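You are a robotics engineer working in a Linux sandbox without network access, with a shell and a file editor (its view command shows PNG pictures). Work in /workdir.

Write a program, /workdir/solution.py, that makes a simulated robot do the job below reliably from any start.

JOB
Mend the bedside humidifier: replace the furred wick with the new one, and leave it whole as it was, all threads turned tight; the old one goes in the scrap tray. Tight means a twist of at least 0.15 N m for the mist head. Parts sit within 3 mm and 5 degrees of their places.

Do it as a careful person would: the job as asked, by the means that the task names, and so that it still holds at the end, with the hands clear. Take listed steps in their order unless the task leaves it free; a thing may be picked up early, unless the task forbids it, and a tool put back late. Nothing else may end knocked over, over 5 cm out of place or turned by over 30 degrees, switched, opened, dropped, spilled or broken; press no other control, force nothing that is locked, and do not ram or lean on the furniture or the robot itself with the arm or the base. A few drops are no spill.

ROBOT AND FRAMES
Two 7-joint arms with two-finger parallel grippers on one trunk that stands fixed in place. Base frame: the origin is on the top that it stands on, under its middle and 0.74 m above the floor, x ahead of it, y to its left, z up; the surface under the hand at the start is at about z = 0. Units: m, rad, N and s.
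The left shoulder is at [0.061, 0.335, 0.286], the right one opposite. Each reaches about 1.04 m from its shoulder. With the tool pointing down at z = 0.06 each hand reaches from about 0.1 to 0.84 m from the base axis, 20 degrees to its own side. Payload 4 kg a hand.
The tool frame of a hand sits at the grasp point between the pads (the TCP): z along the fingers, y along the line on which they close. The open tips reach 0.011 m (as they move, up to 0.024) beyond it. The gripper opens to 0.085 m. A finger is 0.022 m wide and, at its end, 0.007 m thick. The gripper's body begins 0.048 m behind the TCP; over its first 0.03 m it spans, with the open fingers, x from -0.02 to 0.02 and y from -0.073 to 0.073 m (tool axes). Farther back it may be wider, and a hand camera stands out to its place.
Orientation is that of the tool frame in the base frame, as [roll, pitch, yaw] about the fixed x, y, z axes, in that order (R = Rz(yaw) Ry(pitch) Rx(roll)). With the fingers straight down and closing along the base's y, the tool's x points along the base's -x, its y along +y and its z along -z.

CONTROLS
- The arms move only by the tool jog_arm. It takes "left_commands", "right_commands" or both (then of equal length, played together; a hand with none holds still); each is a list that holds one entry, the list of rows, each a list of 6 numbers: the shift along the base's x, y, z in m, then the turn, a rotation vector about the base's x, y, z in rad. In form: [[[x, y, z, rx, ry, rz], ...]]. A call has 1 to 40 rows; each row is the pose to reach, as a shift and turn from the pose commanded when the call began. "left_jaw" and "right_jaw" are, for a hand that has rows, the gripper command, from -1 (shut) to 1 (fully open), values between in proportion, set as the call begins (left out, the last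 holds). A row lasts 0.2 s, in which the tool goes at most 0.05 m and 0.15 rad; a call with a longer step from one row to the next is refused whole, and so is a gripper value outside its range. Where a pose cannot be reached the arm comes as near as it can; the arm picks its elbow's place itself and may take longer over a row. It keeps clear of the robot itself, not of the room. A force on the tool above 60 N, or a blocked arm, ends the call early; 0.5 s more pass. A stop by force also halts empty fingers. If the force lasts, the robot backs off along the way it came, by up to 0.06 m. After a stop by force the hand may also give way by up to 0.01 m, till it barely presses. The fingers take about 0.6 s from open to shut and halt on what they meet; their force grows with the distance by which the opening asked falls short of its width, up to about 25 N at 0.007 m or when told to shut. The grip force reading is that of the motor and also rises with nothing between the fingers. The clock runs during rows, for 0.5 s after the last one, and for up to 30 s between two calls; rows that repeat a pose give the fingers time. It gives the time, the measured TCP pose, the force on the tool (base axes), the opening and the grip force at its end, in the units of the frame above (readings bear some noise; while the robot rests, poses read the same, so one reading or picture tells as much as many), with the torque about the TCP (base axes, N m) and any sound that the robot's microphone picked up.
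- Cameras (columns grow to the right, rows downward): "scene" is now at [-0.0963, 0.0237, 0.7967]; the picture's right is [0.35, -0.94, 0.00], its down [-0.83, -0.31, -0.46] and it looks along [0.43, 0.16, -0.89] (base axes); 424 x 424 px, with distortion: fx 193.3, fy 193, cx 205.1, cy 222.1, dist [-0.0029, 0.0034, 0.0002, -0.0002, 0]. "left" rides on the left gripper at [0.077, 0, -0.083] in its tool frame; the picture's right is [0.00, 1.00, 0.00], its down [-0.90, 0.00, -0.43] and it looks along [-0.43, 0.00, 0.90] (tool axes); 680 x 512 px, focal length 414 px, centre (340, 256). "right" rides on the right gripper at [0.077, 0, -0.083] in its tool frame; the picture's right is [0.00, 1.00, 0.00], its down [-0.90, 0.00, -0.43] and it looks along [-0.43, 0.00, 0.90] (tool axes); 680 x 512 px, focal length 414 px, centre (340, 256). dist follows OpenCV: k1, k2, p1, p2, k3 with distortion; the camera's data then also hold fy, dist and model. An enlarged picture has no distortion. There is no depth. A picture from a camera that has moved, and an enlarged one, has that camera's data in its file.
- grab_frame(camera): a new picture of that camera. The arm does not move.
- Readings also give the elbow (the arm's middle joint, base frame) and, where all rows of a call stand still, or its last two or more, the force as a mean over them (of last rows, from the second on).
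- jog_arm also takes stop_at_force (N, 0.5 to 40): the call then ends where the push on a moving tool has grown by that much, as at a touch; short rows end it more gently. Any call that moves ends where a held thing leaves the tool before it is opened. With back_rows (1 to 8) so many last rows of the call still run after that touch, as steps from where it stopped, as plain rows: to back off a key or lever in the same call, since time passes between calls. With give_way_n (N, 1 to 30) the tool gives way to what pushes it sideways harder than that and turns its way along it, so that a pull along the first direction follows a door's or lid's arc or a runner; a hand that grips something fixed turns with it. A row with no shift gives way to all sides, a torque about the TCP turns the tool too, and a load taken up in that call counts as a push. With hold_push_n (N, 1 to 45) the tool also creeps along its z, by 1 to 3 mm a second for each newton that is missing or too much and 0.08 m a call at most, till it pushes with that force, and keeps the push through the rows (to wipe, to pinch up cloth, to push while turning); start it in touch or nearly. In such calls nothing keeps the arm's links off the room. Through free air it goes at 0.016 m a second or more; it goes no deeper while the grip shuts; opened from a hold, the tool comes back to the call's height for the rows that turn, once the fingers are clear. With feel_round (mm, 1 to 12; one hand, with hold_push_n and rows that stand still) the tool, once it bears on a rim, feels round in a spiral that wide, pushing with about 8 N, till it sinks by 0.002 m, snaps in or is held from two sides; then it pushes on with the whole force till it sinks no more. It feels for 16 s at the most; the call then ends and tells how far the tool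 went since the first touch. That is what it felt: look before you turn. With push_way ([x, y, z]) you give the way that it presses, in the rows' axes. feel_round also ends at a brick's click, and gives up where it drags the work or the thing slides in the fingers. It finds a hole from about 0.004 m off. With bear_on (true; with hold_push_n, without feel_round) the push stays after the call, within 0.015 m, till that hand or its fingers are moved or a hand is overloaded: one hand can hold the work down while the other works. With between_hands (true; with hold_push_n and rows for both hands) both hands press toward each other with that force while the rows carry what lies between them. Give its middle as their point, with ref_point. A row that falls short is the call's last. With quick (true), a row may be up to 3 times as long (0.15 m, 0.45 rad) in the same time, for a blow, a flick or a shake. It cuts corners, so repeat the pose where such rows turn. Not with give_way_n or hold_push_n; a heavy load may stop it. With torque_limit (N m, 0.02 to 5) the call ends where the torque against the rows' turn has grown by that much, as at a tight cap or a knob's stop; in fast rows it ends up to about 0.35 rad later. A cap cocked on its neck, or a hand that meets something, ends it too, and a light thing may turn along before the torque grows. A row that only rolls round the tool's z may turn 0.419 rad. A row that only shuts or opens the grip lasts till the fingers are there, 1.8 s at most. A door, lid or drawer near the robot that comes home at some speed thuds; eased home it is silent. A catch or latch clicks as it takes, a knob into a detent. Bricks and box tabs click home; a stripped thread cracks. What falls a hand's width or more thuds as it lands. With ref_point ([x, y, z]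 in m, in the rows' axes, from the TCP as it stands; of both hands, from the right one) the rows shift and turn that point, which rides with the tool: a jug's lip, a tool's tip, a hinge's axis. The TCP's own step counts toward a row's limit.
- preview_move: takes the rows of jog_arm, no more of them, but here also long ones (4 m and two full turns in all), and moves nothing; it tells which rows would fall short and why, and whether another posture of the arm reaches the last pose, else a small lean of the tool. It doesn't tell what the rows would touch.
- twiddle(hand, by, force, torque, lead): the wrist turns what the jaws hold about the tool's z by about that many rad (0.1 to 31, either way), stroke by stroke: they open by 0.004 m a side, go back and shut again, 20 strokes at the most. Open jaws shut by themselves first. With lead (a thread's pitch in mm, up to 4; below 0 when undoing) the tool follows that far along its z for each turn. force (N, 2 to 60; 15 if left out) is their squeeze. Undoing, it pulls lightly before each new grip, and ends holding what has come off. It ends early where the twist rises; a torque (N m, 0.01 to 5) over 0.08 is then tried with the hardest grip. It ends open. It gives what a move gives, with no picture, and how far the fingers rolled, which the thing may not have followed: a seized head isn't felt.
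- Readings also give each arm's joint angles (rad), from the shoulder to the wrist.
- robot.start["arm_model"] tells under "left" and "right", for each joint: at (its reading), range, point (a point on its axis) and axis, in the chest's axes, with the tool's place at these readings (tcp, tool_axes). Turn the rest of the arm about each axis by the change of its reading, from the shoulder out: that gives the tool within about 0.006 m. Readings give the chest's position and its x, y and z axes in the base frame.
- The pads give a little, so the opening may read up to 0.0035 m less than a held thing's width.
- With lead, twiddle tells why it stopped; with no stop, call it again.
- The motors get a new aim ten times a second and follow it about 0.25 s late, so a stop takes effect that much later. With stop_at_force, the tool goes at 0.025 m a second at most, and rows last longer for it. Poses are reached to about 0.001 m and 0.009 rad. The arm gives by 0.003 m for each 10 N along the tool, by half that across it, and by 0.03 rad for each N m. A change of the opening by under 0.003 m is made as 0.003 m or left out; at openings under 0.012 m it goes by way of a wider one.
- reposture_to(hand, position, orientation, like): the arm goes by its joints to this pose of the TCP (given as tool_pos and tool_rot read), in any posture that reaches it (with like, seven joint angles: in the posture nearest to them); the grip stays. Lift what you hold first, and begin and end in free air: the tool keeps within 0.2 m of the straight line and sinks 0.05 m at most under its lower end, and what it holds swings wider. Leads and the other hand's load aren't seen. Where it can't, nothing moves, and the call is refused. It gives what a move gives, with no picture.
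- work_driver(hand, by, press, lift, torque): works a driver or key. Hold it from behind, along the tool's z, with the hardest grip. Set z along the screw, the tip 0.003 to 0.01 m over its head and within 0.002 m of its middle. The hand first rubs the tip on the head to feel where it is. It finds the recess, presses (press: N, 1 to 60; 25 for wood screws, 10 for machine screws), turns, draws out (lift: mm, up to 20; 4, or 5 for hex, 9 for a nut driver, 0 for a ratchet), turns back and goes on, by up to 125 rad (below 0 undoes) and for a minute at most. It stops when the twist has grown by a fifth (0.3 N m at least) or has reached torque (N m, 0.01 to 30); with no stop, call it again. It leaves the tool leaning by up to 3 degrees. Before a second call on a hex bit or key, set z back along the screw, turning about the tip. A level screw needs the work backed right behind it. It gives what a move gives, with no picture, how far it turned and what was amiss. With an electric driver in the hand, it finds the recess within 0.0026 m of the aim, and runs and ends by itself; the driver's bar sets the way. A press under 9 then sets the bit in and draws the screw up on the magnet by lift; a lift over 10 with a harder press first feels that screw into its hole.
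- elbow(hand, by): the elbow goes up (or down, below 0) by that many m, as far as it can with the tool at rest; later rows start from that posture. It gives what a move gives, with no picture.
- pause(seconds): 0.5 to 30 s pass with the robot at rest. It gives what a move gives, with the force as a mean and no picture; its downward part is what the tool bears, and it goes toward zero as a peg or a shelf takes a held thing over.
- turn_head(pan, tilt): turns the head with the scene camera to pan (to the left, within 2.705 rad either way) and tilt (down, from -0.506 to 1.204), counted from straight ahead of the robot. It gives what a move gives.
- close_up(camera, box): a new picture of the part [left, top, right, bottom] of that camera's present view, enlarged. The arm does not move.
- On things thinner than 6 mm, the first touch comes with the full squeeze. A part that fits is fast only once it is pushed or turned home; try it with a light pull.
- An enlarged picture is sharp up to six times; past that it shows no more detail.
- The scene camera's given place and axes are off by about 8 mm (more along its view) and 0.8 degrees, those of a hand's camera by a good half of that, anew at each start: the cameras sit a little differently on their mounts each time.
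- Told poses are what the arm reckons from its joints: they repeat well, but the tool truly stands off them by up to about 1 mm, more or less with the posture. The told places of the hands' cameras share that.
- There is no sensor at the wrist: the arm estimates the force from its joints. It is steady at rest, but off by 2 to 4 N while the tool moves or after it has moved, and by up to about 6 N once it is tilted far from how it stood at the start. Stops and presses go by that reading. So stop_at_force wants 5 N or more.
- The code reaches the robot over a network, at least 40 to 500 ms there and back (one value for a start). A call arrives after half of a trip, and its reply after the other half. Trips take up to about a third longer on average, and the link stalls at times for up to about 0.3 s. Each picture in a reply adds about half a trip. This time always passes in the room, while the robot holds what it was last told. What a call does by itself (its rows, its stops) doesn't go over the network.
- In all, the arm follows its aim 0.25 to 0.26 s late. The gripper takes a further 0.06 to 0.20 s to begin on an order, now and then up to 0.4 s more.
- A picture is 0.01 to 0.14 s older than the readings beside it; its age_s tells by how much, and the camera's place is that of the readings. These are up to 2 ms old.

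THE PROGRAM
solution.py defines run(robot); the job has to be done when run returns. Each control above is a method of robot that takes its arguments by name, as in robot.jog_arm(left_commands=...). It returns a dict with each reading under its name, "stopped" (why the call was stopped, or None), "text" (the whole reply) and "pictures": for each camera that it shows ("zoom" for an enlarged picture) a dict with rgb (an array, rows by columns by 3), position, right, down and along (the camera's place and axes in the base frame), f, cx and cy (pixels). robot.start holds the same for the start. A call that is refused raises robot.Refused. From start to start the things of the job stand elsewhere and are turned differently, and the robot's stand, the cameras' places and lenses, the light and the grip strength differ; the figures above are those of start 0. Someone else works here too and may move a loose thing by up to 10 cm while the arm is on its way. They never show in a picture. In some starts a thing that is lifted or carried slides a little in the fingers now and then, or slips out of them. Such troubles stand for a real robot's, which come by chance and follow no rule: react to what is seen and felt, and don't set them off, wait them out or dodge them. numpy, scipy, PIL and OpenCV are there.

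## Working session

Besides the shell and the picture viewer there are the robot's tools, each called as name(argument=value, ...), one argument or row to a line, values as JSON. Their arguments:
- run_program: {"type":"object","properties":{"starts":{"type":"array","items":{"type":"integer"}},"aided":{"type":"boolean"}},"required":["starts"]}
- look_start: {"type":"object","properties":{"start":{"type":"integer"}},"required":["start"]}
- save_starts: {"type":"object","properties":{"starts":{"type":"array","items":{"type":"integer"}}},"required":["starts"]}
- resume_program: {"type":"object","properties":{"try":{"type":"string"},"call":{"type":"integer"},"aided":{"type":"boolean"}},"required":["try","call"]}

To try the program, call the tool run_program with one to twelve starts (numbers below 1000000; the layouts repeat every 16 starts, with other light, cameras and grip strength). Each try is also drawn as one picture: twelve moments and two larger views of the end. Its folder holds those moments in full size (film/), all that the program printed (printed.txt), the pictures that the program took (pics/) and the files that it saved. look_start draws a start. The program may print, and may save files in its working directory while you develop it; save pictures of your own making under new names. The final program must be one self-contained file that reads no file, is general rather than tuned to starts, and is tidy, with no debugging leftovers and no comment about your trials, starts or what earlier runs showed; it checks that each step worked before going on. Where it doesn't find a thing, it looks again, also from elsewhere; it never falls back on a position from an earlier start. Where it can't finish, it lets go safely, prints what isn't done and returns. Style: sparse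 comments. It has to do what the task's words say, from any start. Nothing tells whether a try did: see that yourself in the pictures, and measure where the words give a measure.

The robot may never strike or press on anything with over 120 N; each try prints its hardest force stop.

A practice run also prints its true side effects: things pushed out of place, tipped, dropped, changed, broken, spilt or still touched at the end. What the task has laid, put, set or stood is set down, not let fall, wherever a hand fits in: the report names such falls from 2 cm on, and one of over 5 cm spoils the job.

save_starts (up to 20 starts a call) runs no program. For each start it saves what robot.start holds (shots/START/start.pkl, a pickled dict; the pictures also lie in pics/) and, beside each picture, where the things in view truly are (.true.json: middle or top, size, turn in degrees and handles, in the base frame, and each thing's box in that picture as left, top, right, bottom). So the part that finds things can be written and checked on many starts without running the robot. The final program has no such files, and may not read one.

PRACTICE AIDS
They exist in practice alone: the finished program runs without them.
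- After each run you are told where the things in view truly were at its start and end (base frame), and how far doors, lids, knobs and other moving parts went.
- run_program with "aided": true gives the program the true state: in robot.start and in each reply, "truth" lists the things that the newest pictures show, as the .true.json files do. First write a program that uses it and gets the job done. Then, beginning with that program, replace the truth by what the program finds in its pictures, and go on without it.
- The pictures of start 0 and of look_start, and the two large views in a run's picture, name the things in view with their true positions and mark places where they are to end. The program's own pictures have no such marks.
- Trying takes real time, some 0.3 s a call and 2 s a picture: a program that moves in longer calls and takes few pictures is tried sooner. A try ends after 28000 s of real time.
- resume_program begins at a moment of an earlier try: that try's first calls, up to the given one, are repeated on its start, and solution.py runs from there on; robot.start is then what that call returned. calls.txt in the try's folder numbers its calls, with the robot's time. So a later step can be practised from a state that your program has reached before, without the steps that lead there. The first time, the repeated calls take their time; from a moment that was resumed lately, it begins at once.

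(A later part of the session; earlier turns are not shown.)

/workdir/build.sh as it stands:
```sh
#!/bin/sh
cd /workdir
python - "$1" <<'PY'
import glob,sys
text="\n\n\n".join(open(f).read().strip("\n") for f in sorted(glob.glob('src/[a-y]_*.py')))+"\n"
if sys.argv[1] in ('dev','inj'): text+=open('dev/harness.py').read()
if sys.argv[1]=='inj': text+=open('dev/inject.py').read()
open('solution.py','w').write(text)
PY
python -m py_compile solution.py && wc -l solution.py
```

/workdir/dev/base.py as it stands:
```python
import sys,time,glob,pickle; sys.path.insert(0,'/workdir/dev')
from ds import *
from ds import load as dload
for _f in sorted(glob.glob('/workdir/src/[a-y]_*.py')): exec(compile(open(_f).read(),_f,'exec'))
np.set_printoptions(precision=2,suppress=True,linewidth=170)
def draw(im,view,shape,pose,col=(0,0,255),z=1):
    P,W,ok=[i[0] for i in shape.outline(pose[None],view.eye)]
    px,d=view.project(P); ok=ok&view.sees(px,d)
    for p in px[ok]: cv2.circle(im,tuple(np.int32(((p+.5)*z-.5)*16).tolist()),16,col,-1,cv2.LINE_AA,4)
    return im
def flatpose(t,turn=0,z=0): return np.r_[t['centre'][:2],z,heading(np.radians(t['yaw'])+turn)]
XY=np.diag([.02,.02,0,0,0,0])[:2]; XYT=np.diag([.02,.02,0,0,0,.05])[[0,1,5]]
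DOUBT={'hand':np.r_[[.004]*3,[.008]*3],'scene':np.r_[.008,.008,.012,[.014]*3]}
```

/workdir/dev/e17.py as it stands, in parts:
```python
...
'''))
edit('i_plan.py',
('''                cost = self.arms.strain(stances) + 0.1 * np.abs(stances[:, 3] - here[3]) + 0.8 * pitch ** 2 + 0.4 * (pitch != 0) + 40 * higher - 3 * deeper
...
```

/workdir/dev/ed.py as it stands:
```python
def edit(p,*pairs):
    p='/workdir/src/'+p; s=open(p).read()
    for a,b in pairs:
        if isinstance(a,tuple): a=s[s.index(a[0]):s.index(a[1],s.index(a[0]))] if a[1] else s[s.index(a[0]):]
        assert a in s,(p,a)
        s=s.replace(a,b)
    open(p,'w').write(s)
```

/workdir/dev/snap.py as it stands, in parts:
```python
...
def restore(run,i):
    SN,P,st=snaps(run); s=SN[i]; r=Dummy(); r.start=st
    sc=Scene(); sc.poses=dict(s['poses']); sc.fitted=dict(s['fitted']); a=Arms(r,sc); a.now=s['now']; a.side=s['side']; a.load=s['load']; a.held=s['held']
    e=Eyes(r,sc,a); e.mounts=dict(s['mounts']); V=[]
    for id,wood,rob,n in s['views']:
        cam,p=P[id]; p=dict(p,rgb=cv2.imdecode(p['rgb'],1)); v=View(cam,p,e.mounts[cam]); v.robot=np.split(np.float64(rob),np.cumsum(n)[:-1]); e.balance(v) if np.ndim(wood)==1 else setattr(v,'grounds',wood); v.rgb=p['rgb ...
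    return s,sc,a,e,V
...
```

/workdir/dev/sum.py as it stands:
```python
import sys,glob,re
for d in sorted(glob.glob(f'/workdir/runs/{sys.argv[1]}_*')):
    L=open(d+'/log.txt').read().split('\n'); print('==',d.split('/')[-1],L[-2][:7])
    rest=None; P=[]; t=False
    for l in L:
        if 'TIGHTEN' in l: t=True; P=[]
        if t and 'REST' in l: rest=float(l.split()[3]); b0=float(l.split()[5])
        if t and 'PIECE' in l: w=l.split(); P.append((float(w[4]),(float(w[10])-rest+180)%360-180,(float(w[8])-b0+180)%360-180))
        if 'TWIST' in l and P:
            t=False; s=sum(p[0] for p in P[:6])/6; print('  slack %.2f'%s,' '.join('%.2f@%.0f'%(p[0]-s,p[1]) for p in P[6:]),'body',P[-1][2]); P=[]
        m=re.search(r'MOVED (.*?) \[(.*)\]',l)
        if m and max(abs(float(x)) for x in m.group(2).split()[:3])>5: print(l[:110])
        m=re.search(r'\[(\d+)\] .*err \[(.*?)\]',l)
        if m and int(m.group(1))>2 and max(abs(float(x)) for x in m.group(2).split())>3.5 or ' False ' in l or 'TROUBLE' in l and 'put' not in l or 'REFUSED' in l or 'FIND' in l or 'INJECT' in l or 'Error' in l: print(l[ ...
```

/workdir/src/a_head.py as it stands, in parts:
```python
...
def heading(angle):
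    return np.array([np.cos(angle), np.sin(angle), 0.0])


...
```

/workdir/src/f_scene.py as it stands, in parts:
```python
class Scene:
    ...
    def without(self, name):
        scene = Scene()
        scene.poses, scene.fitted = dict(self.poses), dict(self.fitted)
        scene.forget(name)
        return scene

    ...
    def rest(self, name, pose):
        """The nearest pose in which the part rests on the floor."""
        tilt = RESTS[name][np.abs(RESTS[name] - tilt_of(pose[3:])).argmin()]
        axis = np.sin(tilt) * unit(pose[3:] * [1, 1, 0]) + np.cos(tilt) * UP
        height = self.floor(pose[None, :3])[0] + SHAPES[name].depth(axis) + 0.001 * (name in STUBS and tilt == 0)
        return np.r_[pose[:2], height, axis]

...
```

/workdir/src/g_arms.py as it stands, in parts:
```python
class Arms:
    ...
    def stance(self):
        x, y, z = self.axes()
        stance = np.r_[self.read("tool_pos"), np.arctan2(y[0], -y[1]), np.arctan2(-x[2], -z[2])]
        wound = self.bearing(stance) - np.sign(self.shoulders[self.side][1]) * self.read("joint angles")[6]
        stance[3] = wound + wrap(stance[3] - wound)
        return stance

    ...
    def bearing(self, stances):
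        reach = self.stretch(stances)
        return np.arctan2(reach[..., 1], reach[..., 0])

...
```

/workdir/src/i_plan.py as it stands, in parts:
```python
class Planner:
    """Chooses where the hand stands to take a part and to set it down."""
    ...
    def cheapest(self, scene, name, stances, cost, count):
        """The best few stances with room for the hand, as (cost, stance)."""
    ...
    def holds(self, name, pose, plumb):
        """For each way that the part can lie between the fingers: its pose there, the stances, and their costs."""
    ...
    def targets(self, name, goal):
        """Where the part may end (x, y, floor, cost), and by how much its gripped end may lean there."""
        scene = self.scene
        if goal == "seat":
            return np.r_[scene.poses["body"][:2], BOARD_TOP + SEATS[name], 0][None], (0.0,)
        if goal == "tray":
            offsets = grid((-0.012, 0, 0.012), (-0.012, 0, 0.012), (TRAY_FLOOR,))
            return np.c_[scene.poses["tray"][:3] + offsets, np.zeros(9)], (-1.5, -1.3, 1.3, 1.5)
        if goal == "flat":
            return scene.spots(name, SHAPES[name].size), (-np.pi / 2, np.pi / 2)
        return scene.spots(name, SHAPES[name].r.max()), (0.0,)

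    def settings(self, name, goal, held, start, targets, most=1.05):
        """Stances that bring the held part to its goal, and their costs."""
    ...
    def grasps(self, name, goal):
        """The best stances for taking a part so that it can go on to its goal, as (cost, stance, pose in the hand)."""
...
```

```bash
cd /workdir/dev; cat > t34.py <<'E'
from snap import *
s,sc,a,e,V=restore('032_start162',16); name='new wick'; pl=Planner(sc,a)
a.side='right'; print(a.stance())
sc.poses[name]=sc.rest(name,np.r_[0.46,-0.31,0,heading(1.57)])
pose=sc.poses[name]; T=pl.targets(name,'aside'); print(np.round(T[0],2))
R=[]
for held,st,cost in pl.holds(name,pose,False):
    s2,c2=pl.settings(name,'aside',held,st[cost.argmin()],T)
    R.append((cost.min()+c2.min(),cost.min(),c2.min(),np.degrees(st[cost.argmin()][3:]),np.degrees(s2[c2.argmin()][3:]),held))
R.sort(key=lambda r:r[0])
for r in R[:12]: print(r)
print(len(R))
print(pl.grasps(name,'aside'))
E
python t34.py
```

```text
[ 0.3  -0.56  0.4  -0.74 -0.  ]
[[ 0.29 -0.11  0.01  0.34]
 [ 0.33 -0.15  0.01  0.34]
 [ 0.28 -0.01  0.01  0.34]
 [ 0.36 -0.16  0.01  0.34]
 [ 0.27 -0.05  0.01  0.35]
 [ 0.27 -0.08  0.01  0.36]
 [ 0.3  -0.14  0.01  0.37]
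 [ 0.26 -0.11  0.01  0.43]
 [ 0.27 -0.14  0.01  0.44]
 [ 0.25 -0.02  0.01  0.53]]
(np.float64(3.3402589129002056), np.float64(1.6075187989810835), np.float64(1.732740113919122), array([89.95, 59.59]), array([ 89.95, -30.41]), array([-0.02,  0.  ,  0.05,  0.51,  0.  , -0.86]))
(np.float64(3.459138869025688), np.float64(1.7275187989810836), np.float64(1.7316200700446043), array([89.95, 59.59]), array([ 89.95, -30.41]), array([-0.02,  0.  ,  0.05,  0.51,  0.  , -0.86]))
(np.float64(3.525057857721166), np.float64(1.4790612827375473), np.float64(2.0459965749836186), array([-90.05,  59.59]), array([-60.05, -30.41]), array([-0.02, -0.  ,  0.05,  0.51,  0.  , -0.86]))
(np.float64(3.5780660605052184), np.float64(1.8475187989810835), np.float64(1.730547261524135), array([89.95, 59.59]), array([ 89.95, -30.41]), array([-0.02,  0.  ,  0.05,  0.51,  0.  , -0.86]))
(np.float64(3.6525550572842223), np.float64(1.5990612827375474), np.float64(2.053493774546675), array([-90.05,  59.59]), array([-60.05, -30.41]), array([-0.02, -0.  ,  0.05,  0.51,  0.  , -0.86]))
(np.float64(3.6714706531677637), np.float64(1.5682040482917865), np.float64(2.1032666048759774), array([89.95, 59.59]), array([104.95, -30.41]), array([-0.01, -0.  ,  0.04,  0.51,  0.  , -0.86]))
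(np.float64(3.7367644375398785), np.float64(1.5034927795597697), np.float64(2.233271657980109), array([89.95, 59.59]), array([119.95, -30.41]), array([-0.  , -0.  ,  0.02,  0.51,  0.  , -0.86]))
(np.float64(3.7867079183148835), np.float64(1.7190612827375473), np.float64(2.0676466355773364), array([-90.05,  59.59]), array([-45.05, -30.41]), array([-0.02, -0.  ,  0.05,  0.51,  0.  , -0.86]))
(np.float64(3.789630253562022), np.float64(1.6882040482917866), np.float64(2.101426205270235), array([89.95, 59.59]), array([104.95, -30.41]), array([-0.01, -0.  ,  0.04,  0.51,  0.  , -0.86]))
(np.float64(3.852763043828933), np.float64(1.6234927795597698), np.float64(2.229270264269163), array([89.95, 59.59]), array([119.95, -30.41]), array([ 0.  , -0.  ,  0.02,  0.51,  0.  , -0.86]))
(np.float64(3.90773508478057), np.float64(1.8082040482917865), np.float64(2.0995310364887834), array([89.95, 59.59]), array([104.95, -30.41]), array([-0.01, -0.  ,  0.04,  0.51,  0.  , -0.86]))
(np.float64(3.9248868877966174), np.float64(1.4409996965080833), np.float64(2.483887191288534), array([-90.05,  59.59]), array([-45.05, -30.41]), array([-0.01, -0.  ,  0.04,  0.51,  0.  , -0.86]))
270
[]
```

```bash
cd /workdir/dev; cat >> t34.py <<'E'
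before,after=sc.without(name),sc.without(name); before.poses[name]=pose
seen=set()
for held,st,cost in pl.holds(name,pose,False):
    b=st[cost.argmin()]; key=tuple(np.round(np.degrees(b[3:])))
    if key in seen: continue
    seen.add(key)
    s2,c2=pl.settings(name,'aside',held,b,T)
    f=pl.cheapest(before,name,st,cost,1); o=pl.cheapest(after,name,s2,c2,1)
    print(key,round(cost.min(),1),round(c2.min(),1),np.isfinite(c2).sum(),f and round(f[0][0],1),o and (round(o[0][0],1),np.degrees(o[0][1][3:])), np.round(held[3:],2))
E
python t34.py | tail -70
```

```text
[ 0.3  -0.56  0.4  -0.74 -0.  ]
[[ 0.29 -0.11  0.01  0.34]
 [ 0.33 -0.15  0.01  0.34]
 [ 0.28 -0.01  0.01  0.34]
 [ 0.36 -0.16  0.01  0.34]
 [ 0.27 -0.05  0.01  0.35]
 [ 0.27 -0.08  0.01  0.36]
 [ 0.3  -0.14  0.01  0.37]
 [ 0.26 -0.11  0.01  0.43]
 [ 0.27 -0.14  0.01  0.44]
 [ 0.25 -0.02  0.01  0.53]]
(np.float64(3.3402589129002056), np.float64(1.6075187989810835), np.float64(1.732740113919122), array([89.95, 59.59]), array([ 89.95, -30.41]), array([-0.02,  0.  ,  0.05,  0.51,  0.  , -0.86]))
(np.float64(3.459138869025688), np.float64(1.7275187989810836), np.float64(1.7316200700446043), array([89.95, 59.59]), array([ 89.95, -30.41]), array([-0.02,  0.  ,  0.05,  0.51,  0.  , -0.86]))
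(np.float64(3.525057857721166), np.float64(1.4790612827375473), np.float64(2.0459965749836186), array([-90.05,  59.59]), array([-60.05, -30.41]), array([-0.02, -0.  ,  0.05,  0.51,  0.  , -0.86]))
(np.float64(3.5780660605052184), np.float64(1.8475187989810835), np.float64(1.730547261524135), array([89.95, 59.59]), array([ 89.95, -30.41]), array([-0.02,  0.  ,  0.05,  0.51,  0.  , -0.86]))
(np.float64(3.6525550572842223), np.float64(1.5990612827375474), np.float64(2.053493774546675), array([-90.05,  59.59]), array([-60.05, -30.41]), array([-0.02, -0.  ,  0.05,  0.51,  0.  , -0.86]))
(np.float64(3.6714706531677637), np.float64(1.5682040482917865), np.float64(2.1032666048759774), array([89.95, 59.59]), array([104.95, -30.41]), array([-0.01, -0.  ,  0.04,  0.51,  0.  , -0.86]))
(np.float64(3.7367644375398785), np.float64(1.5034927795597697), np.float64(2.233271657980109), array([89.95, 59.59]), array([119.95, -30.41]), array([-0.  , -0.  ,  0.02,  0.51,  0.  , -0.86]))
(np.float64(3.7867079183148835), np.float64(1.7190612827375473), np.float64(2.0676466355773364), array([-90.05,  59.59]), array([-45.05, -30.41]), array([-0.02, -0.  ,  0.05,  0.51,  0.  , -0.86]))
(np.float64(3.789630253562022), np.float64(1.6882040482917866), np.float64(2.101426205270235), array([89.95, 59.59]), array([104.95, -30.41]), array([-0.01, -0.  ,  0.04,  0.51,  0.  , -0.86]))
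(np.float64(3.852763043828933), np.float64(1.6234927795597698), np.float64(2.229270264269163), array([89.95, 59.59]), array([119.95, -30.41]), array([ 0.  , -0.  ,  0.02,  0.51,  0.  , -0.86]))
(np.float64(3.90773508478057), np.float64(1.8082040482917865), np.float64(2.0995310364887834), array([89.95, 59.59]), array([104.95, -30.41]), array([-0.01, -0.  ,  0.04,  0.51,  0.  , -0.86]))
(np.float64(3.9248868877966174), np.float64(1.4409996965080833), np.float64(2.483887191288534), array([-90.05,  59.59]), array([-45.05, -30.41]), array([-0.01, -0.  ,  0.04,  0.51,  0.  , -0.86]))
270
[]
(np.float64(-90.0), np.float64(-22.0)) 1.5 inf 0 [] [] [-0.92 -0.   -0.38]
(np.float64(-90.0), np.float64(-15.0)) 1.3 inf 0 [] [] [-0.97 -0.   -0.26]
(np.float64(90.0), np.float64(-7.0)) 1.1 inf 0 [] [] [0.99 0.   0.13]
(np.float64(-90.0), np.float64(-7.0)) 1.1 inf 0 [] [] [-0.99 -0.   -0.13]
(np.float64(90.0), np.float64(0.0)) 0.5 inf 0 [] [] [ 1.  0. -0.]
(np.float64(-90.0), np.float64(0.0)) 0.5 inf 0 [] [] [-1. -0. -0.]
(np.float64(90.0), np.float64(7.0)) 0.9 inf 0 [] [] [ 0.99  0.   -0.13]
(np.float64(-90.0), np.float64(7.0)) 0.9 inf 0 [] [] [-0.99 -0.    0.13]
(np.float64(90.0), np.float64(15.0)) 0.9 inf 0 [] [] [ 0.97  0.   -0.26]
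(np.float64(90.0), np.float64(22.0)) 0.9 inf 0 [] [] [ 0.92  0.   -0.38]
(np.float64(90.0), np.float64(30.0)) 1.0 inf 0 [] [] [ 0.87  0.   -0.5 ]
(np.float64(90.0), np.float64(37.0)) 1.1 inf 0 [] [] [ 0.8   0.   -0.61]
(np.float64(90.0), np.float64(45.0)) 1.2 inf 0 [] [] [ 0.71  0.   -0.7 ]
(np.float64(90.0), np.float64(52.0)) 1.4 inf 0 [] [] [ 0.61  0.   -0.79]
(np.float64(90.0), np.float64(60.0)) 1.6 1.7 33 [] (np.float64(1.7), array([ 89.95, -30.41])) [ 0.51  0.   -0.86]
(np.float64(90.0), np.float64(-22.0)) 1.6 inf 0 [] [] [-0.92 -0.   -0.38]
(np.float64(90.0), np.float64(-15.0)) 1.4 inf 0 [] [] [-0.97 -0.   -0.26]
(np.float64(-90.0), np.float64(15.0)) 0.8 inf 0 [] [] [ 0.97  0.   -0.26]
(np.float64(-90.0), np.float64(22.0)) 0.8 inf 0 [] [] [ 0.92  0.   -0.38]
(np.float64(-90.0), np.float64(30.0)) 0.9 inf 0 [] [] [ 0.87  0.   -0.5 ]
(np.float64(-90.0), np.float64(37.0)) 1.0 inf 0 [] [] [ 0.8   0.   -0.61]
(np.float64(-90.0), np.float64(45.0)) 1.1 inf 0 [] [] [ 0.71  0.   -0.7 ]
(np.float64(-90.0), np.float64(52.0)) 1.3 inf 0 [] [] [ 0.61  0.   -0.79]
(np.float64(-90.0), np.float64(60.0)) 1.5 2.0 33 [] (np.float64(2.0), array([-60.05, -30.41])) [ 0.51  0.   -0.86]
```

```bash
cd /workdir/dev; cat > t35.py <<'E'
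from snap import *
s,sc,a,e,V=restore('032_start162',16)
m=a.robot.start['arm_model']
for side in ('left','right'):
    for k,v in m[side].items(): print(side,k,np.round(np.array(v),3).tolist())
E
python t35.py; ls; grep -n "grasps\|placings\|TROUBLE\|CARRY\|PUT" ../runs/032_start162/log.txt | head -80
```

```text
left at [0.386, 0.232, -0.375, 1.54, 0.086, 1.386, 2.375]
left range [[-3.054, 3.054], [-2.199, 2.199], [-3.054, 3.054], [0.035, 2.531], [-3.054, 3.054], [-2.042, 2.042], [-3.054, 3.054]]
left point [[0.06, 0.33, -0.128], [0.062, 0.335, 0.0], [0.109, 0.323, 0.205], [0.15, 0.3, 0.41], [0.293, 0.153, 0.372], [0.368, 0.081, 0.353], [0.368, 0.08, 0.186]]
left axis [[0.0, 0.0, -1.0], [0.376, 0.927, 0.0], [0.213, -0.086, 0.973], [0.68, 0.728, -0.084], [0.708, -0.682, -0.183], [0.694, 0.72, -0.0], [0.0, -0.0, -1.0]]
base.py
cal.pkl
ds.py
e1.py
e10.py
e11.py
e12.py
e13.py
e14.py
e15.py
e16.py
e17.py
e2.py
e3.py
e4.py
e5.py
e6.py
e7.py
e8.py
e9.py
ed.py
final_024.py
harness.py
inject.py
lib0.py
mont.py
pio.py
pr.sh
snap.py
sum.py
t1.py
t10.py
t11.py
t12.py
t13.py
t14.py
t15.py
t16.py
t17.py
t18.py
t19.py
t2.py
t20.py
t21.py
t22.py
t23.py
t3.py
t30.py
t31.py
t32.py
t33.py
t34.py
t35.py
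t4.py
t5.py
t6.py
t7.py
t8.py
t9.py
20:  49.6 CARRY hood aside left
21:  49.6  grasps hood aside left 6 2.04 az/pitch [-50.3   0. ] held [ 0.  0. 45.] 0.2s
22:  49.6  grasps hood aside left 6 2.04 az/pitch [-50.3   0. ] held [ 0.  0. 45.] 0.2s
25:  54.6  grasps hood aside left 6 1.99 az/pitch [-50.4   0. ] held [ 0.  0. 45.] 0.2s
29:  63.9 PUT aside left
30:  63.9  placings 10 1.81 [452.4  52.8  96. ] az/pitch [-50.4   0. ] 0.0s
33:  67.3  placings 10 1.56 [452.3  52.5  96. ] az/pitch [-50.5  -0.3] 0.0s
38:  77.5 CARRY mist head aside left
39:  77.5  grasps mist head aside left 3 1.45 az/pitch [-50.5   0. ] held [ 0.   0.  13.8] 0.2s
40:  77.5  grasps mist head aside left 3 1.45 az/pitch [-50.5   0. ] held [ 0.   0.  13.8] 0.2s
43:  80.8  grasps mist head aside left 3 1.45 az/pitch [-50.5   0. ] held [ 0.   0.  13.8] 0.2s
55: 189.8 PUT aside left
56: 189.8  placings 10 1.22 [ 457.1 -157.4   40.8] az/pitch [-32.   0.] 0.1s
61: 199.7  placings 10 0.47 [ 457.  -158.    41.7] az/pitch [-31.7   0.1] 0.1s
66: 210.6 CARRY old wick tray left
67: 210.6  grasps old wick tray left 12 3.44 az/pitch [-91.7 -29.8] held [-22.1  -0.   51.4] 4.9s
68: 210.6  grasps old wick tray left 12 3.44 az/pitch [-91.7 -29.8] held [-22.1  -0.   51.4] 4.7s
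72: 225.0  grasps old wick tray left 12 3.34 az/pitch [-91.7 -29.8] held [-22.1   0.   51.4] 3.3s
76: 237.7 PUT tray left
77: 237.7  placings 10 1.87 [305.   75.7  56.8] az/pitch [-121.7   44.7] 0.7s
81: 244.1  placings 10 1.51 [306.4  73.9  58.4] az/pitch [-121.5   44.3] 0.5s
86: 255.3 CARRY new wick aside left
87: 255.3  grasps new wick aside left 6 3.84 az/pitch [-181.3  -29.8] held [22.6 -0.  32.7] 1.7s
88: 255.3  grasps new wick aside left 6 3.84 az/pitch [-181.3  -29.8] held [22.6 -0.  32.7] 1.7s
91: 264.8  grasps new wick aside left 6 3.74 az/pitch [-181.2  -29.8] held [22.6 -0.  32.7] 1.3s
95: 277.4 TROUBLE carry the fingers missed the new wick
108: 296.4 CARRY new wick aside left
109: 296.4  grasps new wick aside left 3 4.12 az/pitch [-16.4  29.8] held [-0.9 -0.  20.3] 1.5s
110: 296.4  grasps new wick aside left 3 4.12 az/pitch [-16.4  29.8] held [-0.9 -0.  20.3] 1.6s
113: 308.2  grasps new wick aside left 3 4.01 az/pitch [-16.3  29.8] held [-0.9  0.  20.3] 1.6s
117: 321.5 PUT aside left
118: 321.5  placings 10 2.56 [ 312.1 -162.3   62.9] az/pitch [ 28.6 -60.2] 0.1s
140: 333.1  placings 10 3.59 [ 312.1 -162.3   62.9] az/pitch [ 28.6 -60.2] 0.1s
161: 333.1 TROUBLE put there is no way to get there
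162: 333.1 TROUBLE carry there is no way to get there
164: 333.1 PUT aside left
165: 333.1  placings 10 3.59 [ 312.1 -162.3   62.9] az/pitch [ 28.6 -60.2] 0.1s
186: 333.1  placings 10 3.59 [ 312.1 -162.3   62.9] az/pitch [ 28.6 -60.2] 0.1s
207: 333.1 TROUBLE put there is no way to get there
222: 363.5 TROUBLE back_off the new wick did not stay where it was put
356: 559.0 TROUBLE find the new wick is nowhere to be seen
440: 661.6 TROUBLE inspect the arm did not get where it was sent ()
441: 661.6 TROUBLE find the arm did not get where it was sent ()
446: 666.5 CARRY new wick aside right
452: 673.2 TROUBLE carry the new wick is not where it seemed to beTraceback (most recent call last):
    return bound(*args, **kwds)
numpy._core._exceptions._UFuncOutputCastingError: Cannot cast ufunc 'multiply' output from dtype('float64') to dtype('bool') with casting rule 'same_kind'

During handling of the above exception, another exception occurred:

Traceback (most recent call last):
  File "/workdir/dev/t35.py", line 5, in <module>
    for k,v in m[side].items(): print(side,k,np.round(np.array(v),3).tolist())
                                             ~~~~~~~~^^^^^^^^^^^^^^^
numpy._core._exceptions._UFuncOutputCastingError: Cannot cast ufunc 'multiply' output from dtype('float64') to dtype('bool') with casting rule 'same_kind'
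```

```bash
cd /workdir/dev; python - <<'E'
from ed import edit
edit('i_plan.py',('''        if goal == "flat":
            # Lying across the arm's reach, a part is easiest to stand up.
            cost += 2 * np.abs(np.cos(turn - self.arms.bearing(stances)))
''',''))
E
cat > t36.py <<'E'
from snap import *
s,sc,a,e,V=restore('032_start162',16); name='new wick'; pl=Planner(sc,a)
pose=sc.poses[name]; T=pl.targets(name,'aside'); print(pose,a.side)
before,after=sc.without(name),sc.without(name); before.poses[name]=pose
seen=set()
for held,st,cost in pl.holds(name,pose,False):
    b=st[cost.argmin()]; key=tuple(np.round(np.degrees(b[3:])).tolist())+(round(float(held[3])),)
    if key in seen: continue
    seen.add(key)
    s2,c2=pl.settings(name,'aside',held,b,T)
    f=pl.cheapest(before,name,st,cost,1); o=pl.cheapest(after,name,s2,c2,1)
    if np.isfinite(c2).any(): print(key,round(cost.min(),1),round(c2.min(),1),np.isfinite(c2).sum(),f and round(f[0][0],1),o and (round(o[0][0],1),o[0][1][:2],np.degrees(o[0][1][3:])), np.round(held,2))
for g in pl.grasps(name,'aside'): print(round(g[0],2),np.degrees(g[1][3:]),g[2])
E
python t36.py; grep -h "grasps new wick aside\|placings" ../runs/03[12]_start1{30,46}/log.txt | head -30; sed -n 117,142p ../runs/032_start162/log.txt | cut -c1-220
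```

```text
[ 0.16 -0.23  0.01  1.   -0.02  0.  ] left
(-181.0, -60.0, -1) 3.5 1.1 200 [] (np.float64(1.1), array([ 0.27, -0.09]), array([-91.25,  30.41])) [ 0.02 -0.    0.05 -0.51  0.   -0.86]
(-181.0, -52.0, -1) 2.7 1.3 179 [] (np.float64(1.3), array([ 0.27, -0.09]), array([-91.25,  37.86])) [ 0.03 -0.    0.05 -0.61  0.   -0.79]
(-181.0, -45.0, -1) 2.2 1.5 133 [] (np.float64(1.6), array([ 0.27, -0.06]), array([-91.25,  45.31])) [ 0.03 -0.    0.04 -0.71  0.   -0.7 ]
(-181.0, -37.0, -1) 1.8 1.9 101 [] (np.float64(2.2), array([ 0.28, -0.02]), array([-91.25,  52.76])) [ 0.04 -0.    0.04 -0.8   0.   -0.61]
(-181.0, -30.0, -1) 1.4 2.2 76 [] (np.float64(2.9), array([ 0.28, -0.04]), array([43.75, 60.16])) [ 0.04 -0.    0.03 -0.87  0.   -0.5 ]
(-1.0, 30.0, 1) 1.2 2.8 12 [] (np.float64(4.1), array([ 0.28, -0.14]), array([-181.25,  -60.16])) [-0.04 -0.    0.03  0.87  0.   -0.5 ]
(-1.0, 37.0, 1) 1.5 2.5 22 [] (np.float64(2.8), array([ 0.37, -0.16]), array([-151.25,  -52.76])) [-0.04  0.    0.04  0.8   0.   -0.61]
(-1.0, 45.0, 1) 1.9 2.2 44 [] (np.float64(2.3), array([ 0.36, -0.16]), array([-136.25,  -45.31])) [-0.03  0.    0.04  0.71  0.   -0.7 ]
(-1.0, 52.0, 1) 2.4 1.7 94 [] (np.float64(1.7), array([ 0.35, -0.16]), array([-16.25, -37.86])) [-0.03  0.    0.05  0.61  0.   -0.79]
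(-1.0, 60.0, 1) 3.2 1.3 142 [] (np.float64(1.3), array([ 0.35, -0.16]), array([-16.25, -30.41])) [-0.02 -0.    0.05  0.51  0.   -0.86]
4.86 [-181.25  -52.14] [-0.   -0.    0.02 -0.61  0.   -0.79]
4.89 [-181.25  -44.69] [-0.   -0.    0.02 -0.71  0.   -0.7 ]
5.05 [-181.25  -37.24] [ 0.03 -0.    0.04 -0.8   0.   -0.61]
5.06 [-181.25  -29.79] [ 0.04 -0.    0.04 -0.87  0.   -0.5 ]
5.13 [-181.25  -37.24] [ 0.02 -0.    0.04 -0.8   0.   -0.61]
5.15 [-181.25  -37.24] [ 0.   -0.    0.02 -0.8   0.   -0.61]
5.38 [-181.25  -29.79] [ 0.02 -0.    0.03 -0.87  0.   -0.5 ]
6.74 [-1.25 29.79] [-0.04 -0.    0.04  0.87  0.   -0.5 ]
10.65 [-181.25  -29.79] [ 0.   -0.    0.02 -0.87  0.   -0.5 ]
  58.6  placings 10 1.79 [453.6  79.4  96. ] az/pitch [-50.   0.] 0.0s
  62.2  placings 10 1.48 [454.3  79.   95.8] az/pitch [-50.    0.3] 0.0s
 187.9  placings 10 1.23 [ 456.4 -160.8   40.8] az/pitch [-31.8   0. ] 0.1s
 197.9  placings 10 0.51 [ 456.5 -160.7   41.2] az/pitch [-31.7  -1.2] 0.1s
 236.3  placings 10 1.91 [304.9  73.3  56.8] az/pitch [-121.9   44.7] 0.5s
 242.5  placings 10 1.40 [305.5  76.4  57.8] az/pitch [-122.    43.4] 0.4s
 253.7  grasps new wick aside left 6 3.86 az/pitch [-181.   -29.8] held [22.6 -0.  32.7] 2.0s
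 253.7  grasps new wick aside left 6 3.86 az/pitch [-181.   -29.8] held [22.6 -0.  32.7] 1.8s
 263.5  grasps new wick aside left 6 3.77 az/pitch [-181.7  -29.8] held [22.6  0.  32.7] 1.7s
 276.1  placings 10 1.74 [ 272.3 -133.7   87.9] az/pitch [-151.9   60.2] 0.0s
 283.6  placings 10 1.42 [ 273.2 -133.4   88.9] az/pitch [-152.    58.9] 0.0s
 317.5  placings 10 0.62 [385.3 -57.9 128.3] az/pitch [-62.2   0. ] 0.0s
 320.3  placings 10 0.39 [384.9 -58.5 128.2] az/pitch [-62.3   0.1] 0.0s
 344.1  placings 10 0.51 [385.5 -59.  118.8] az/pitch [-62.4   0. ] 0.0s
 347.3  placings 10 0.29 [385.2 -58.9 117.8] az/pitch [-62.4   0.5] 0.0s
 500.9  placings 10 0.31 [385.1 -59.5 164. ] az/pitch [-56.8   0. ] 0.0s
 504.4  placings 10 0.00 [386.1 -60.4 163.4] az/pitch [-56.8   0. ] 0.0s
  60.7  placings 10 1.80 [452.1  81.5  96. ] az/pitch [-49.8   0. ] 0.0s
  64.5  placings 10 1.49 [451.7  81.5  96.7] az/pitch [-49.8   0.1] 0.0s
 191.2  placings 10 1.22 [ 456.7 -158.7   40.8] az/pitch [-31.8   0. ] 0.1s
 201.7  placings 10 0.53 [ 456.5 -158.3   40.5] az/pitch [-31.7  -0.5] 0.1s
 240.0  placings 10 1.85 [303.3  74.2  56.8] az/pitch [-122.    44.7] 0.5s
 246.3  placings 10 1.47 [306.3  74.6  57.1] az/pitch [-121.9   43.4] 0.4s
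 258.4  grasps new wick aside left 6 3.85 az/pitch [-180.   -29.8] held [22.6 -0.  32.7] 1.9s
 258.4  grasps new wick aside left 6 3.85 az/pitch [-180.   -29.8] held [22.6 -0.  32.7] 1.6s
 268.6  grasps new wick aside left 6 3.75 az/pitch [-181.4  -29.8] held [22.6  0.  32.7] 1.5s
 281.5  placings 10 1.72 [ 275.3 -126.7   87.9] az/pitch [-136.2   60.2] 0.0s
 289.9  placings 10 1.45 [ 273.1 -123.1   88.6] az/pitch [-151.3   60.9] 0.0s
 301.7  grasps new wick aside left 7 1.47 az/pitch [-120.4    0. ] held [ 3.4  0.9 39.4] 0.8s
 301.7  grasps new wick aside left 7 1.47 az/pitch [-120.4    0. ] held [ 3.4  0.9 39.4] 0.8s
 321.5 PUT aside left
 321.5  placings 10 2.56 [ 312.1 -162.3   62.9] az/pitch [ 28.6 -60.2] 0.1s
 321.5   preview left hand would fall short: row 7, 8 (row 7: the arm would meet the other arm; short by 0.018 m and 0.192 rad; no clear posture reaches the last pose from here;
 321.5   preview left hand would fall short: row 11, 12, 13, 14 (row 11: the arm would meet the other arm; short by 0.012 m and 0.07 rad; no clear posture reaches the last pose 
 321.5   preview left hand would fall short: row 7, 8 (row 7: the arm would meet the other arm; short by 0.012 m and 0.14 rad; no clear posture reaches the last pose from here; 
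 321.5   preview left hand would fall short: row 11, 12, 13, 14 (row 11: the arm would meet the other arm; short by 0.013 m and 0.07 rad; no clear posture reaches the last pose 
 321.5   preview left hand would fall short: row 7, 8 (row 7: the arm would meet the other arm; short by 0.008 m and 0.122 rad; no clear posture reaches the last pose from here;
 321.5   preview left hand would fall short: row 11, 12, 13, 14 (row 11: the arm would meet the other arm; short by 0.014 m and 0.07 rad; no clear posture reaches the last pose 
 321.5   preview left hand would fall short: row 8 (row 8: the arm would meet the other arm; short by 0.1 m and 0.017 rad; no clear posture reaches the last pose from here; it d
 321.5   preview left hand would fall short: row 13, 14 (row 13: the arm would meet the other arm; short by 0.008 m and 0.0 rad; no clear posture reaches the last pose from here
 321.5   preview left hand would fall short: row 7, 8 (row 7: the arm would meet the other arm; short by 0.024 m and 0.209 rad; no clear posture reaches the last pose from here;
 321.5   preview left hand would fall short: row 12, 13, 14 (row 12: the arm would meet the other arm; short by 0.023 m and 0.0 rad; no clear posture reaches the last pose from 
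 321.5   preview left hand would fall short: row 7, 8 (row 7: the arm would meet the other arm; short by 0.025 m and 0.332 rad; no clear posture reaches the last pose from here;
 321.5   preview left hand would fall short: row 12, 13, 14, 15 (row 12: the arm would meet the other arm; short by 0.032 m and 0.209 rad; no clear posture reaches the last pose
 321.5   preview left hand would fall short: row 7, 8 (row 7: the arm would meet the other arm; short by 0.018 m and 0.332 rad; no clear posture reaches the last pose from here;
 321.5   preview left hand would fall short: row 12, 13, 14, 15 (row 12: the arm would meet the other arm; short by 0.039 m and 0.244 rad; no clear posture reaches the last pose
 321.5   preview left hand would fall short: row 7, 8 (row 7: the arm would meet the other arm; short by 0.032 m and 0.349 rad; no clear posture reaches the last pose from here;
 321.5   preview left hand would fall short: row 12, 13, 14, 15 (row 12: the arm would meet the other arm; short by 0.026 m and 0.157 rad; no clear posture reaches the last pose
 321.5   preview left hand would fall short: row 7, 8 (row 7: the arm would meet the other arm; short by 0.034 m and 0.332 rad; no clear posture reaches the last pose from here;
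 321.5   preview left hand would fall short: row 14, 15 (row 14: the arm would meet the other arm; short by 0.04 m and 0.0 rad; no clear posture reaches the last pose from here;
 321.5   preview left hand would fall short: row 8, 9 (row 8: the arm would meet the other arm; short by 0.025 m and 0.384 rad; no clear posture reaches the last pose from here;
 321.5   preview left hand would fall short: row 12, 13, 14, 15 (row 12: the arm would meet the other arm; short by 0.027 m and 0.209 rad; no clear posture reaches the last pose
 333.1   #142 jog_ l 40 {} [300.6 560.5 399.6] F [1.1 0.2 0.4] Tz -0.06 w 0.0221 g 30.7   
 333.1  placings 10 3.59 [ 312.1 -162.3   62.9] az/pitch [ 28.6 -60.2] 0.1s
 333.1   preview left hand would fall short: row 8, 9, 10, 11, 12 (row 8: the arm would meet the other arm; short by 0.023 m and 0.035 rad; no clear posture reaches the last pos
 333.1   preview left hand would fall short: row 11, 12, 13, 14 (row 11: the arm would meet the other arm; short by 0.012 m and 0.07 rad; no clear posture reaches the last pose 
```

```bash
cd /workdir; ./build.sh dev
```

```text
1724 solution.py
```

run_program(
  starts=[162,178,194,176,190,191],
  aided=true,
)

```text
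start 162: the program ran to its end; ended at 530 s after 221 calls; force stops 0; side effects: none; picture: runs/033_start162/film.png
truly, at the start (base frame, m): humidifier body middle [0.385, -0.058, 0.056], turned -70.0 degrees; new wick middle [0.159, -0.233, 0.011], turned 88.0 degrees; humidifier hood middle [0.385, -0.058, 0.119], turned -70.0 degrees; mist head middle [0.385, -0.058, 0.105], turned -70.0 degrees; scrap tray inside top [0.334, 0.12, 0.014], turned -91.0 degrees; scrap tray middle [0.334, 0.12, 0.023], turned -91.0 degrees; humidifier leaflet middle [0.651, -0.106, 0.133], turned -90.0 degrees; humidifier parts board middle [0.369, -0.076, 0.016], turned -91.0 degrees
truly, at the end (base frame, m): humidifier body middle [0.386, -0.058, 0.056], turned -71.0 degrees; humidifier hood middle [0.387, -0.058, 0.119], turned -69.0 degrees; mist head middle [0.386, -0.058, 0.105], turned 118.0 degrees; furred wick middle [0.33, 0.119, 0.025], turned -33.0 degrees; scrap tray inside top [0.334, 0.12, 0.014], turned -92.0 degrees
The wick is replaced, the mist head is tight and the hood is back on.

start 178: the program ran to its end; ended at 582 s after 229 calls; force stops 0; side effects: none; picture: runs/033_start178/film.png
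truly, at the start (base frame, m): humidifier body middle [0.385, -0.058, 0.056], turned -70.0 degrees; new wick middle [0.159, -0.233, 0.011], turned 88.0 degrees; humidifier hood middle [0.385, -0.058, 0.119], turned -70.0 degrees; mist head middle [0.385, -0.058, 0.105], turned -70.0 degrees; scrap tray inside top [0.334, 0.12, 0.014], turned -91.0 degrees; scrap tray middle [0.334, 0.12, 0.023], turned -91.0 degrees; humidifier parts board middle [0.369, -0.076, 0.016], turned -91.0 degrees; humidifier leaflet middle [0.651, -0.106, 0.133], turned -90.0 degrees
truly, at the end (base frame, m): humidifier body middle [0.386, -0.059, 0.056], turned -71.0 degrees; humidifier hood middle [0.387, -0.059, 0.119], turned -69.0 degrees; mist head middle [0.386, -0.059, 0.105], turned 116.0 degrees; furred wick middle [0.333, 0.118, 0.025], turned -32.0 degrees; scrap tray inside top [0.334, 0.12, 0.014], turned -92.0 degrees
The wick is replaced, the mist head is tight and the hood is back on.

start 194: the program ran to its end; ended at 524 s after 219 calls; force stops 0; side effects: none; picture: runs/033_start194/film.png
truly, at the start (base frame, m): humidifier body middle [0.385, -0.058, 0.056], turned -70.0 degrees; new wick middle [0.159, -0.233, 0.011], turned 88.0 degrees; humidifier hood middle [0.385, -0.058, 0.119], turned -70.0 degrees; scrap tray inside top [0.334, 0.12, 0.014], turned -91.0 degrees; scrap tray middle [0.334, 0.12, 0.023], turned -91.0 degrees; humidifier parts board middle [0.369, -0.076, 0.016], turned -91.0 degrees; humidifier leaflet middle [0.651, -0.106, 0.133], turned -90.0 degrees
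truly, at the end (base frame, m): humidifier body middle [0.386, -0.058, 0.056], turned -70.0 degrees; humidifier hood middle [0.386, -0.058, 0.119], turned -70.0 degrees; mist head middle [0.386, -0.058, 0.105], turned 122.0 degrees; furred wick middle [0.331, 0.117, 0.025], turned -33.0 degrees; scrap tray inside top [0.333, 0.12, 0.014], turned -92.0 degrees
The wick is replaced, the mist head is tight and the hood is back on.

start 176: the program ran to its end; ended at 522 s after 220 calls; force stops 0; side effects: none; picture: runs/033_start176/film.png
truly, at the start (base frame, m): humidifier body middle [0.338, 0.161, 0.056], turned -131.0 degrees; new wick middle [0.106, 0.075, 0.053], turned -115.0 degrees; humidifier hood middle [0.338, 0.161, 0.119], turned -131.0 degrees; mist head middle [0.338, 0.161, 0.105], turned -131.0 degrees; scrap tray inside top [0.399, 0.382, 0.014], turned -122.0 degrees; scrap tray middle [0.399, 0.382, 0.023], turned -122.0 degrees; humidifier leaflet middle [0.618, 0.001, 0.133], turned -135.0 degrees; humidifier parts board middle [0.33, 0.196, 0.016], turned -122.0 degrees
truly, at the end (base frame, m): humidifier body middle [0.338, 0.16, 0.056], turned -132.0 degrees; humidifier hood middle [0.338, 0.16, 0.119], turned -131.0 degrees; mist head middle [0.338, 0.16, 0.105], turned 13.0 degrees; furred wick middle [0.4, 0.383, 0.025], turned -36.0 degrees; scrap tray inside top [0.399, 0.382, 0.014], turned -122.0 degrees; scrap tray middle [0.399, 0.382, 0.023], turned -122.0 degrees
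something is in the way to the mist head; looking again
the hood slipped out; looking again
The wick is replaced, the mist head is tight and the hood is back on.

start 190: the program ran to its end; ended at 544 s after 204 calls; force stops 0; side effects: none; picture: runs/033_start190/film.png
truly, at the start (base frame, m): humidifier body middle [0.565, 0.108, 0.056], turned -142.0 degrees; new wick middle [0.43, 0.099, 0.053], turned 1.0 degrees; humidifier hood middle [0.565, 0.108, 0.119], turned -142.0 degrees; scrap tray inside top [0.801, 0.147, 0.014], turned -179.0 degrees; humidifier leaflet middle [0.535, -0.266, 0.133], turned 173.0 degrees
truly, at the end (base frame, m): humidifier body middle [0.565, 0.108, 0.056], turned -143.0 degrees; humidifier hood middle [0.566, 0.109, 0.119], turned -142.0 degrees; mist head middle [0.565, 0.108, 0.105], turned -158.0 degrees; furred wick middle [0.8, 0.159, 0.025], turned 96.0 degrees; scrap tray inside top [0.801, 0.147, 0.014], turned -179.0 degrees
the fingers missed the mist head; looking again
The wick is replaced, the mist head is tight and the hood is back on.

start 191: the program ran to its end; ended at 490 s after 187 calls; force stops 0; side effects: none; picture: runs/033_start191/film.png
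truly, at the start (base frame, m): humidifier body middle [0.327, 0.325, 0.056], turned -109.0 degrees; new wick middle [0.251, 0.076, 0.053], turned 8.0 degrees; humidifier hood middle [0.327, 0.325, 0.119], turned -109.0 degrees; mist head middle [0.327, 0.325, 0.105], turned -109.0 degrees; scrap tray inside top [0.455, 0.431, 0.014], turned -127.0 degrees; scrap tray middle [0.455, 0.431, 0.023], turned -127.0 degrees; humidifier leaflet middle [0.517, -0.086, 0.133], turned -141.0 degrees; humidifier parts board middle [0.368, 0.252, 0.016], turned -127.0 degrees
truly, at the end (base frame, m): humidifier body middle [0.328, 0.324, 0.056], turned -109.0 degrees; humidifier hood middle [0.328, 0.324, 0.119], turned -107.0 degrees; mist head middle [0.328, 0.324, 0.105], turned 88.0 degrees; furred wick middle [0.453, 0.443, 0.025], turned -5.0 degrees; scrap tray inside top [0.455, 0.431, 0.014], turned -127.0 degrees; scrap tray middle [0.455, 0.431, 0.023], turned -127.0 degrees
The wick is replaced, the mist head is tight and the hood is back on.
```

```bash
cd /workdir; python dev/sum.py 033; grep -n "grasps new wick aside\|TROUBLE\|preview" runs/033_start1{62,78,94}/log.txt | cut -c1-200
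```

```text
== 033_start162  529.9 
  slack 0.03 0.23@7 0.23@10 0.14@10 0.46@13 0.15@13 body -1.0
== 033_start176  521.8 
 293.0 TROUBLE carry something is in the way to the mist head
  slack 0.05 0.40@9 0.33@11 0.27@11 0.23@11 body 0.0
 480.1 TROUBLE carry the hood slipped out
 485.6 FIND hood left
== 033_start178  581.6 
  slack 0.14 0.07@7 0.46@10 0.22@10 0.59@14 0.17@15 body -1.0
== 033_start190  543.7 
 316.6 TROUBLE carry the fingers missed the mist head
  slack 0.18 0.26@8 0.07@8 0.10@8 0.39@9 0.38@11 0.01@11 body -1.0
== 033_start191  489.9 
  slack 0.06 0.32@6 0.37@11 0.46@15 0.16@15 body -4.0
== 033_start194  523.9 
  slack -0.02 0.33@8 0.28@8 0.45@10 -0.13@10 body -1.0
runs/033_start162/log.txt:87: 253.9  grasps new wick aside left 9 4.98 az/pitch [-181.4  -52.1] held [-1.7  0.  20.4] 2.3s
runs/033_start162/log.txt:88: 253.9  grasps new wick aside left 9 4.98 az/pitch [-181.4  -52.1] held [-1.7  0.  20.4] 2.4s
runs/033_start162/log.txt:92: 266.2  grasps new wick aside left 6 4.95 az/pitch [-181.7  -44.7] held [-0.6  0.  20.6] 2.0s
runs/033_start162/log.txt:95: 271.2  grasps new wick aside left 9 4.91 az/pitch [-181.6  -52.1] held [-1.7 -0.  20.4] 2.4s
runs/033_start162/log.txt:98: 276.0  grasps new wick aside left 6 4.95 az/pitch [-181.6  -44.7] held [-0.6  0.  20.6] 2.2s
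runs/033_start178/log.txt:96: 289.4  grasps new wick aside left 9 4.97 az/pitch [-181.5  -52.1] held [-1.7  0.  20.4] 2.3s
runs/033_start178/log.txt:97: 289.4  grasps new wick aside left 9 4.97 az/pitch [-181.5  -52.1] held [-1.7  0.  20.4] 2.3s
runs/033_start178/log.txt:101: 302.2  grasps new wick aside left 9 4.87 az/pitch [-181.5  -52.1] held [-1.7 -0.  20.4] 2.1s
runs/033_start194/log.txt:87: 252.9  grasps new wick aside left 9 4.98 az/pitch [-181.4  -52.1] held [-1.7  0.  20.4] 2.5s
runs/033_start194/log.txt:88: 252.9  grasps new wick aside left 9 4.98 az/pitch [-181.4  -52.1] held [-1.7  0.  20.4] 2.4s
runs/033_start194/log.txt:92: 264.5  grasps new wick aside left 6 4.92 az/pitch [-181.6  -44.7] held [-0.6  0.  20.6] 2.1s
runs/033_start194/log.txt:95: 269.5  grasps new wick aside left 9 4.90 az/pitch [-181.7  -52.1] held [-1.7 -0.  20.4] 2.3s
runs/033_start194/log.txt:98: 274.6  grasps new wick aside left 9 4.90 az/pitch [-181.6  -52.1] held [-1.7 -0.  20.4] 2.3s
```

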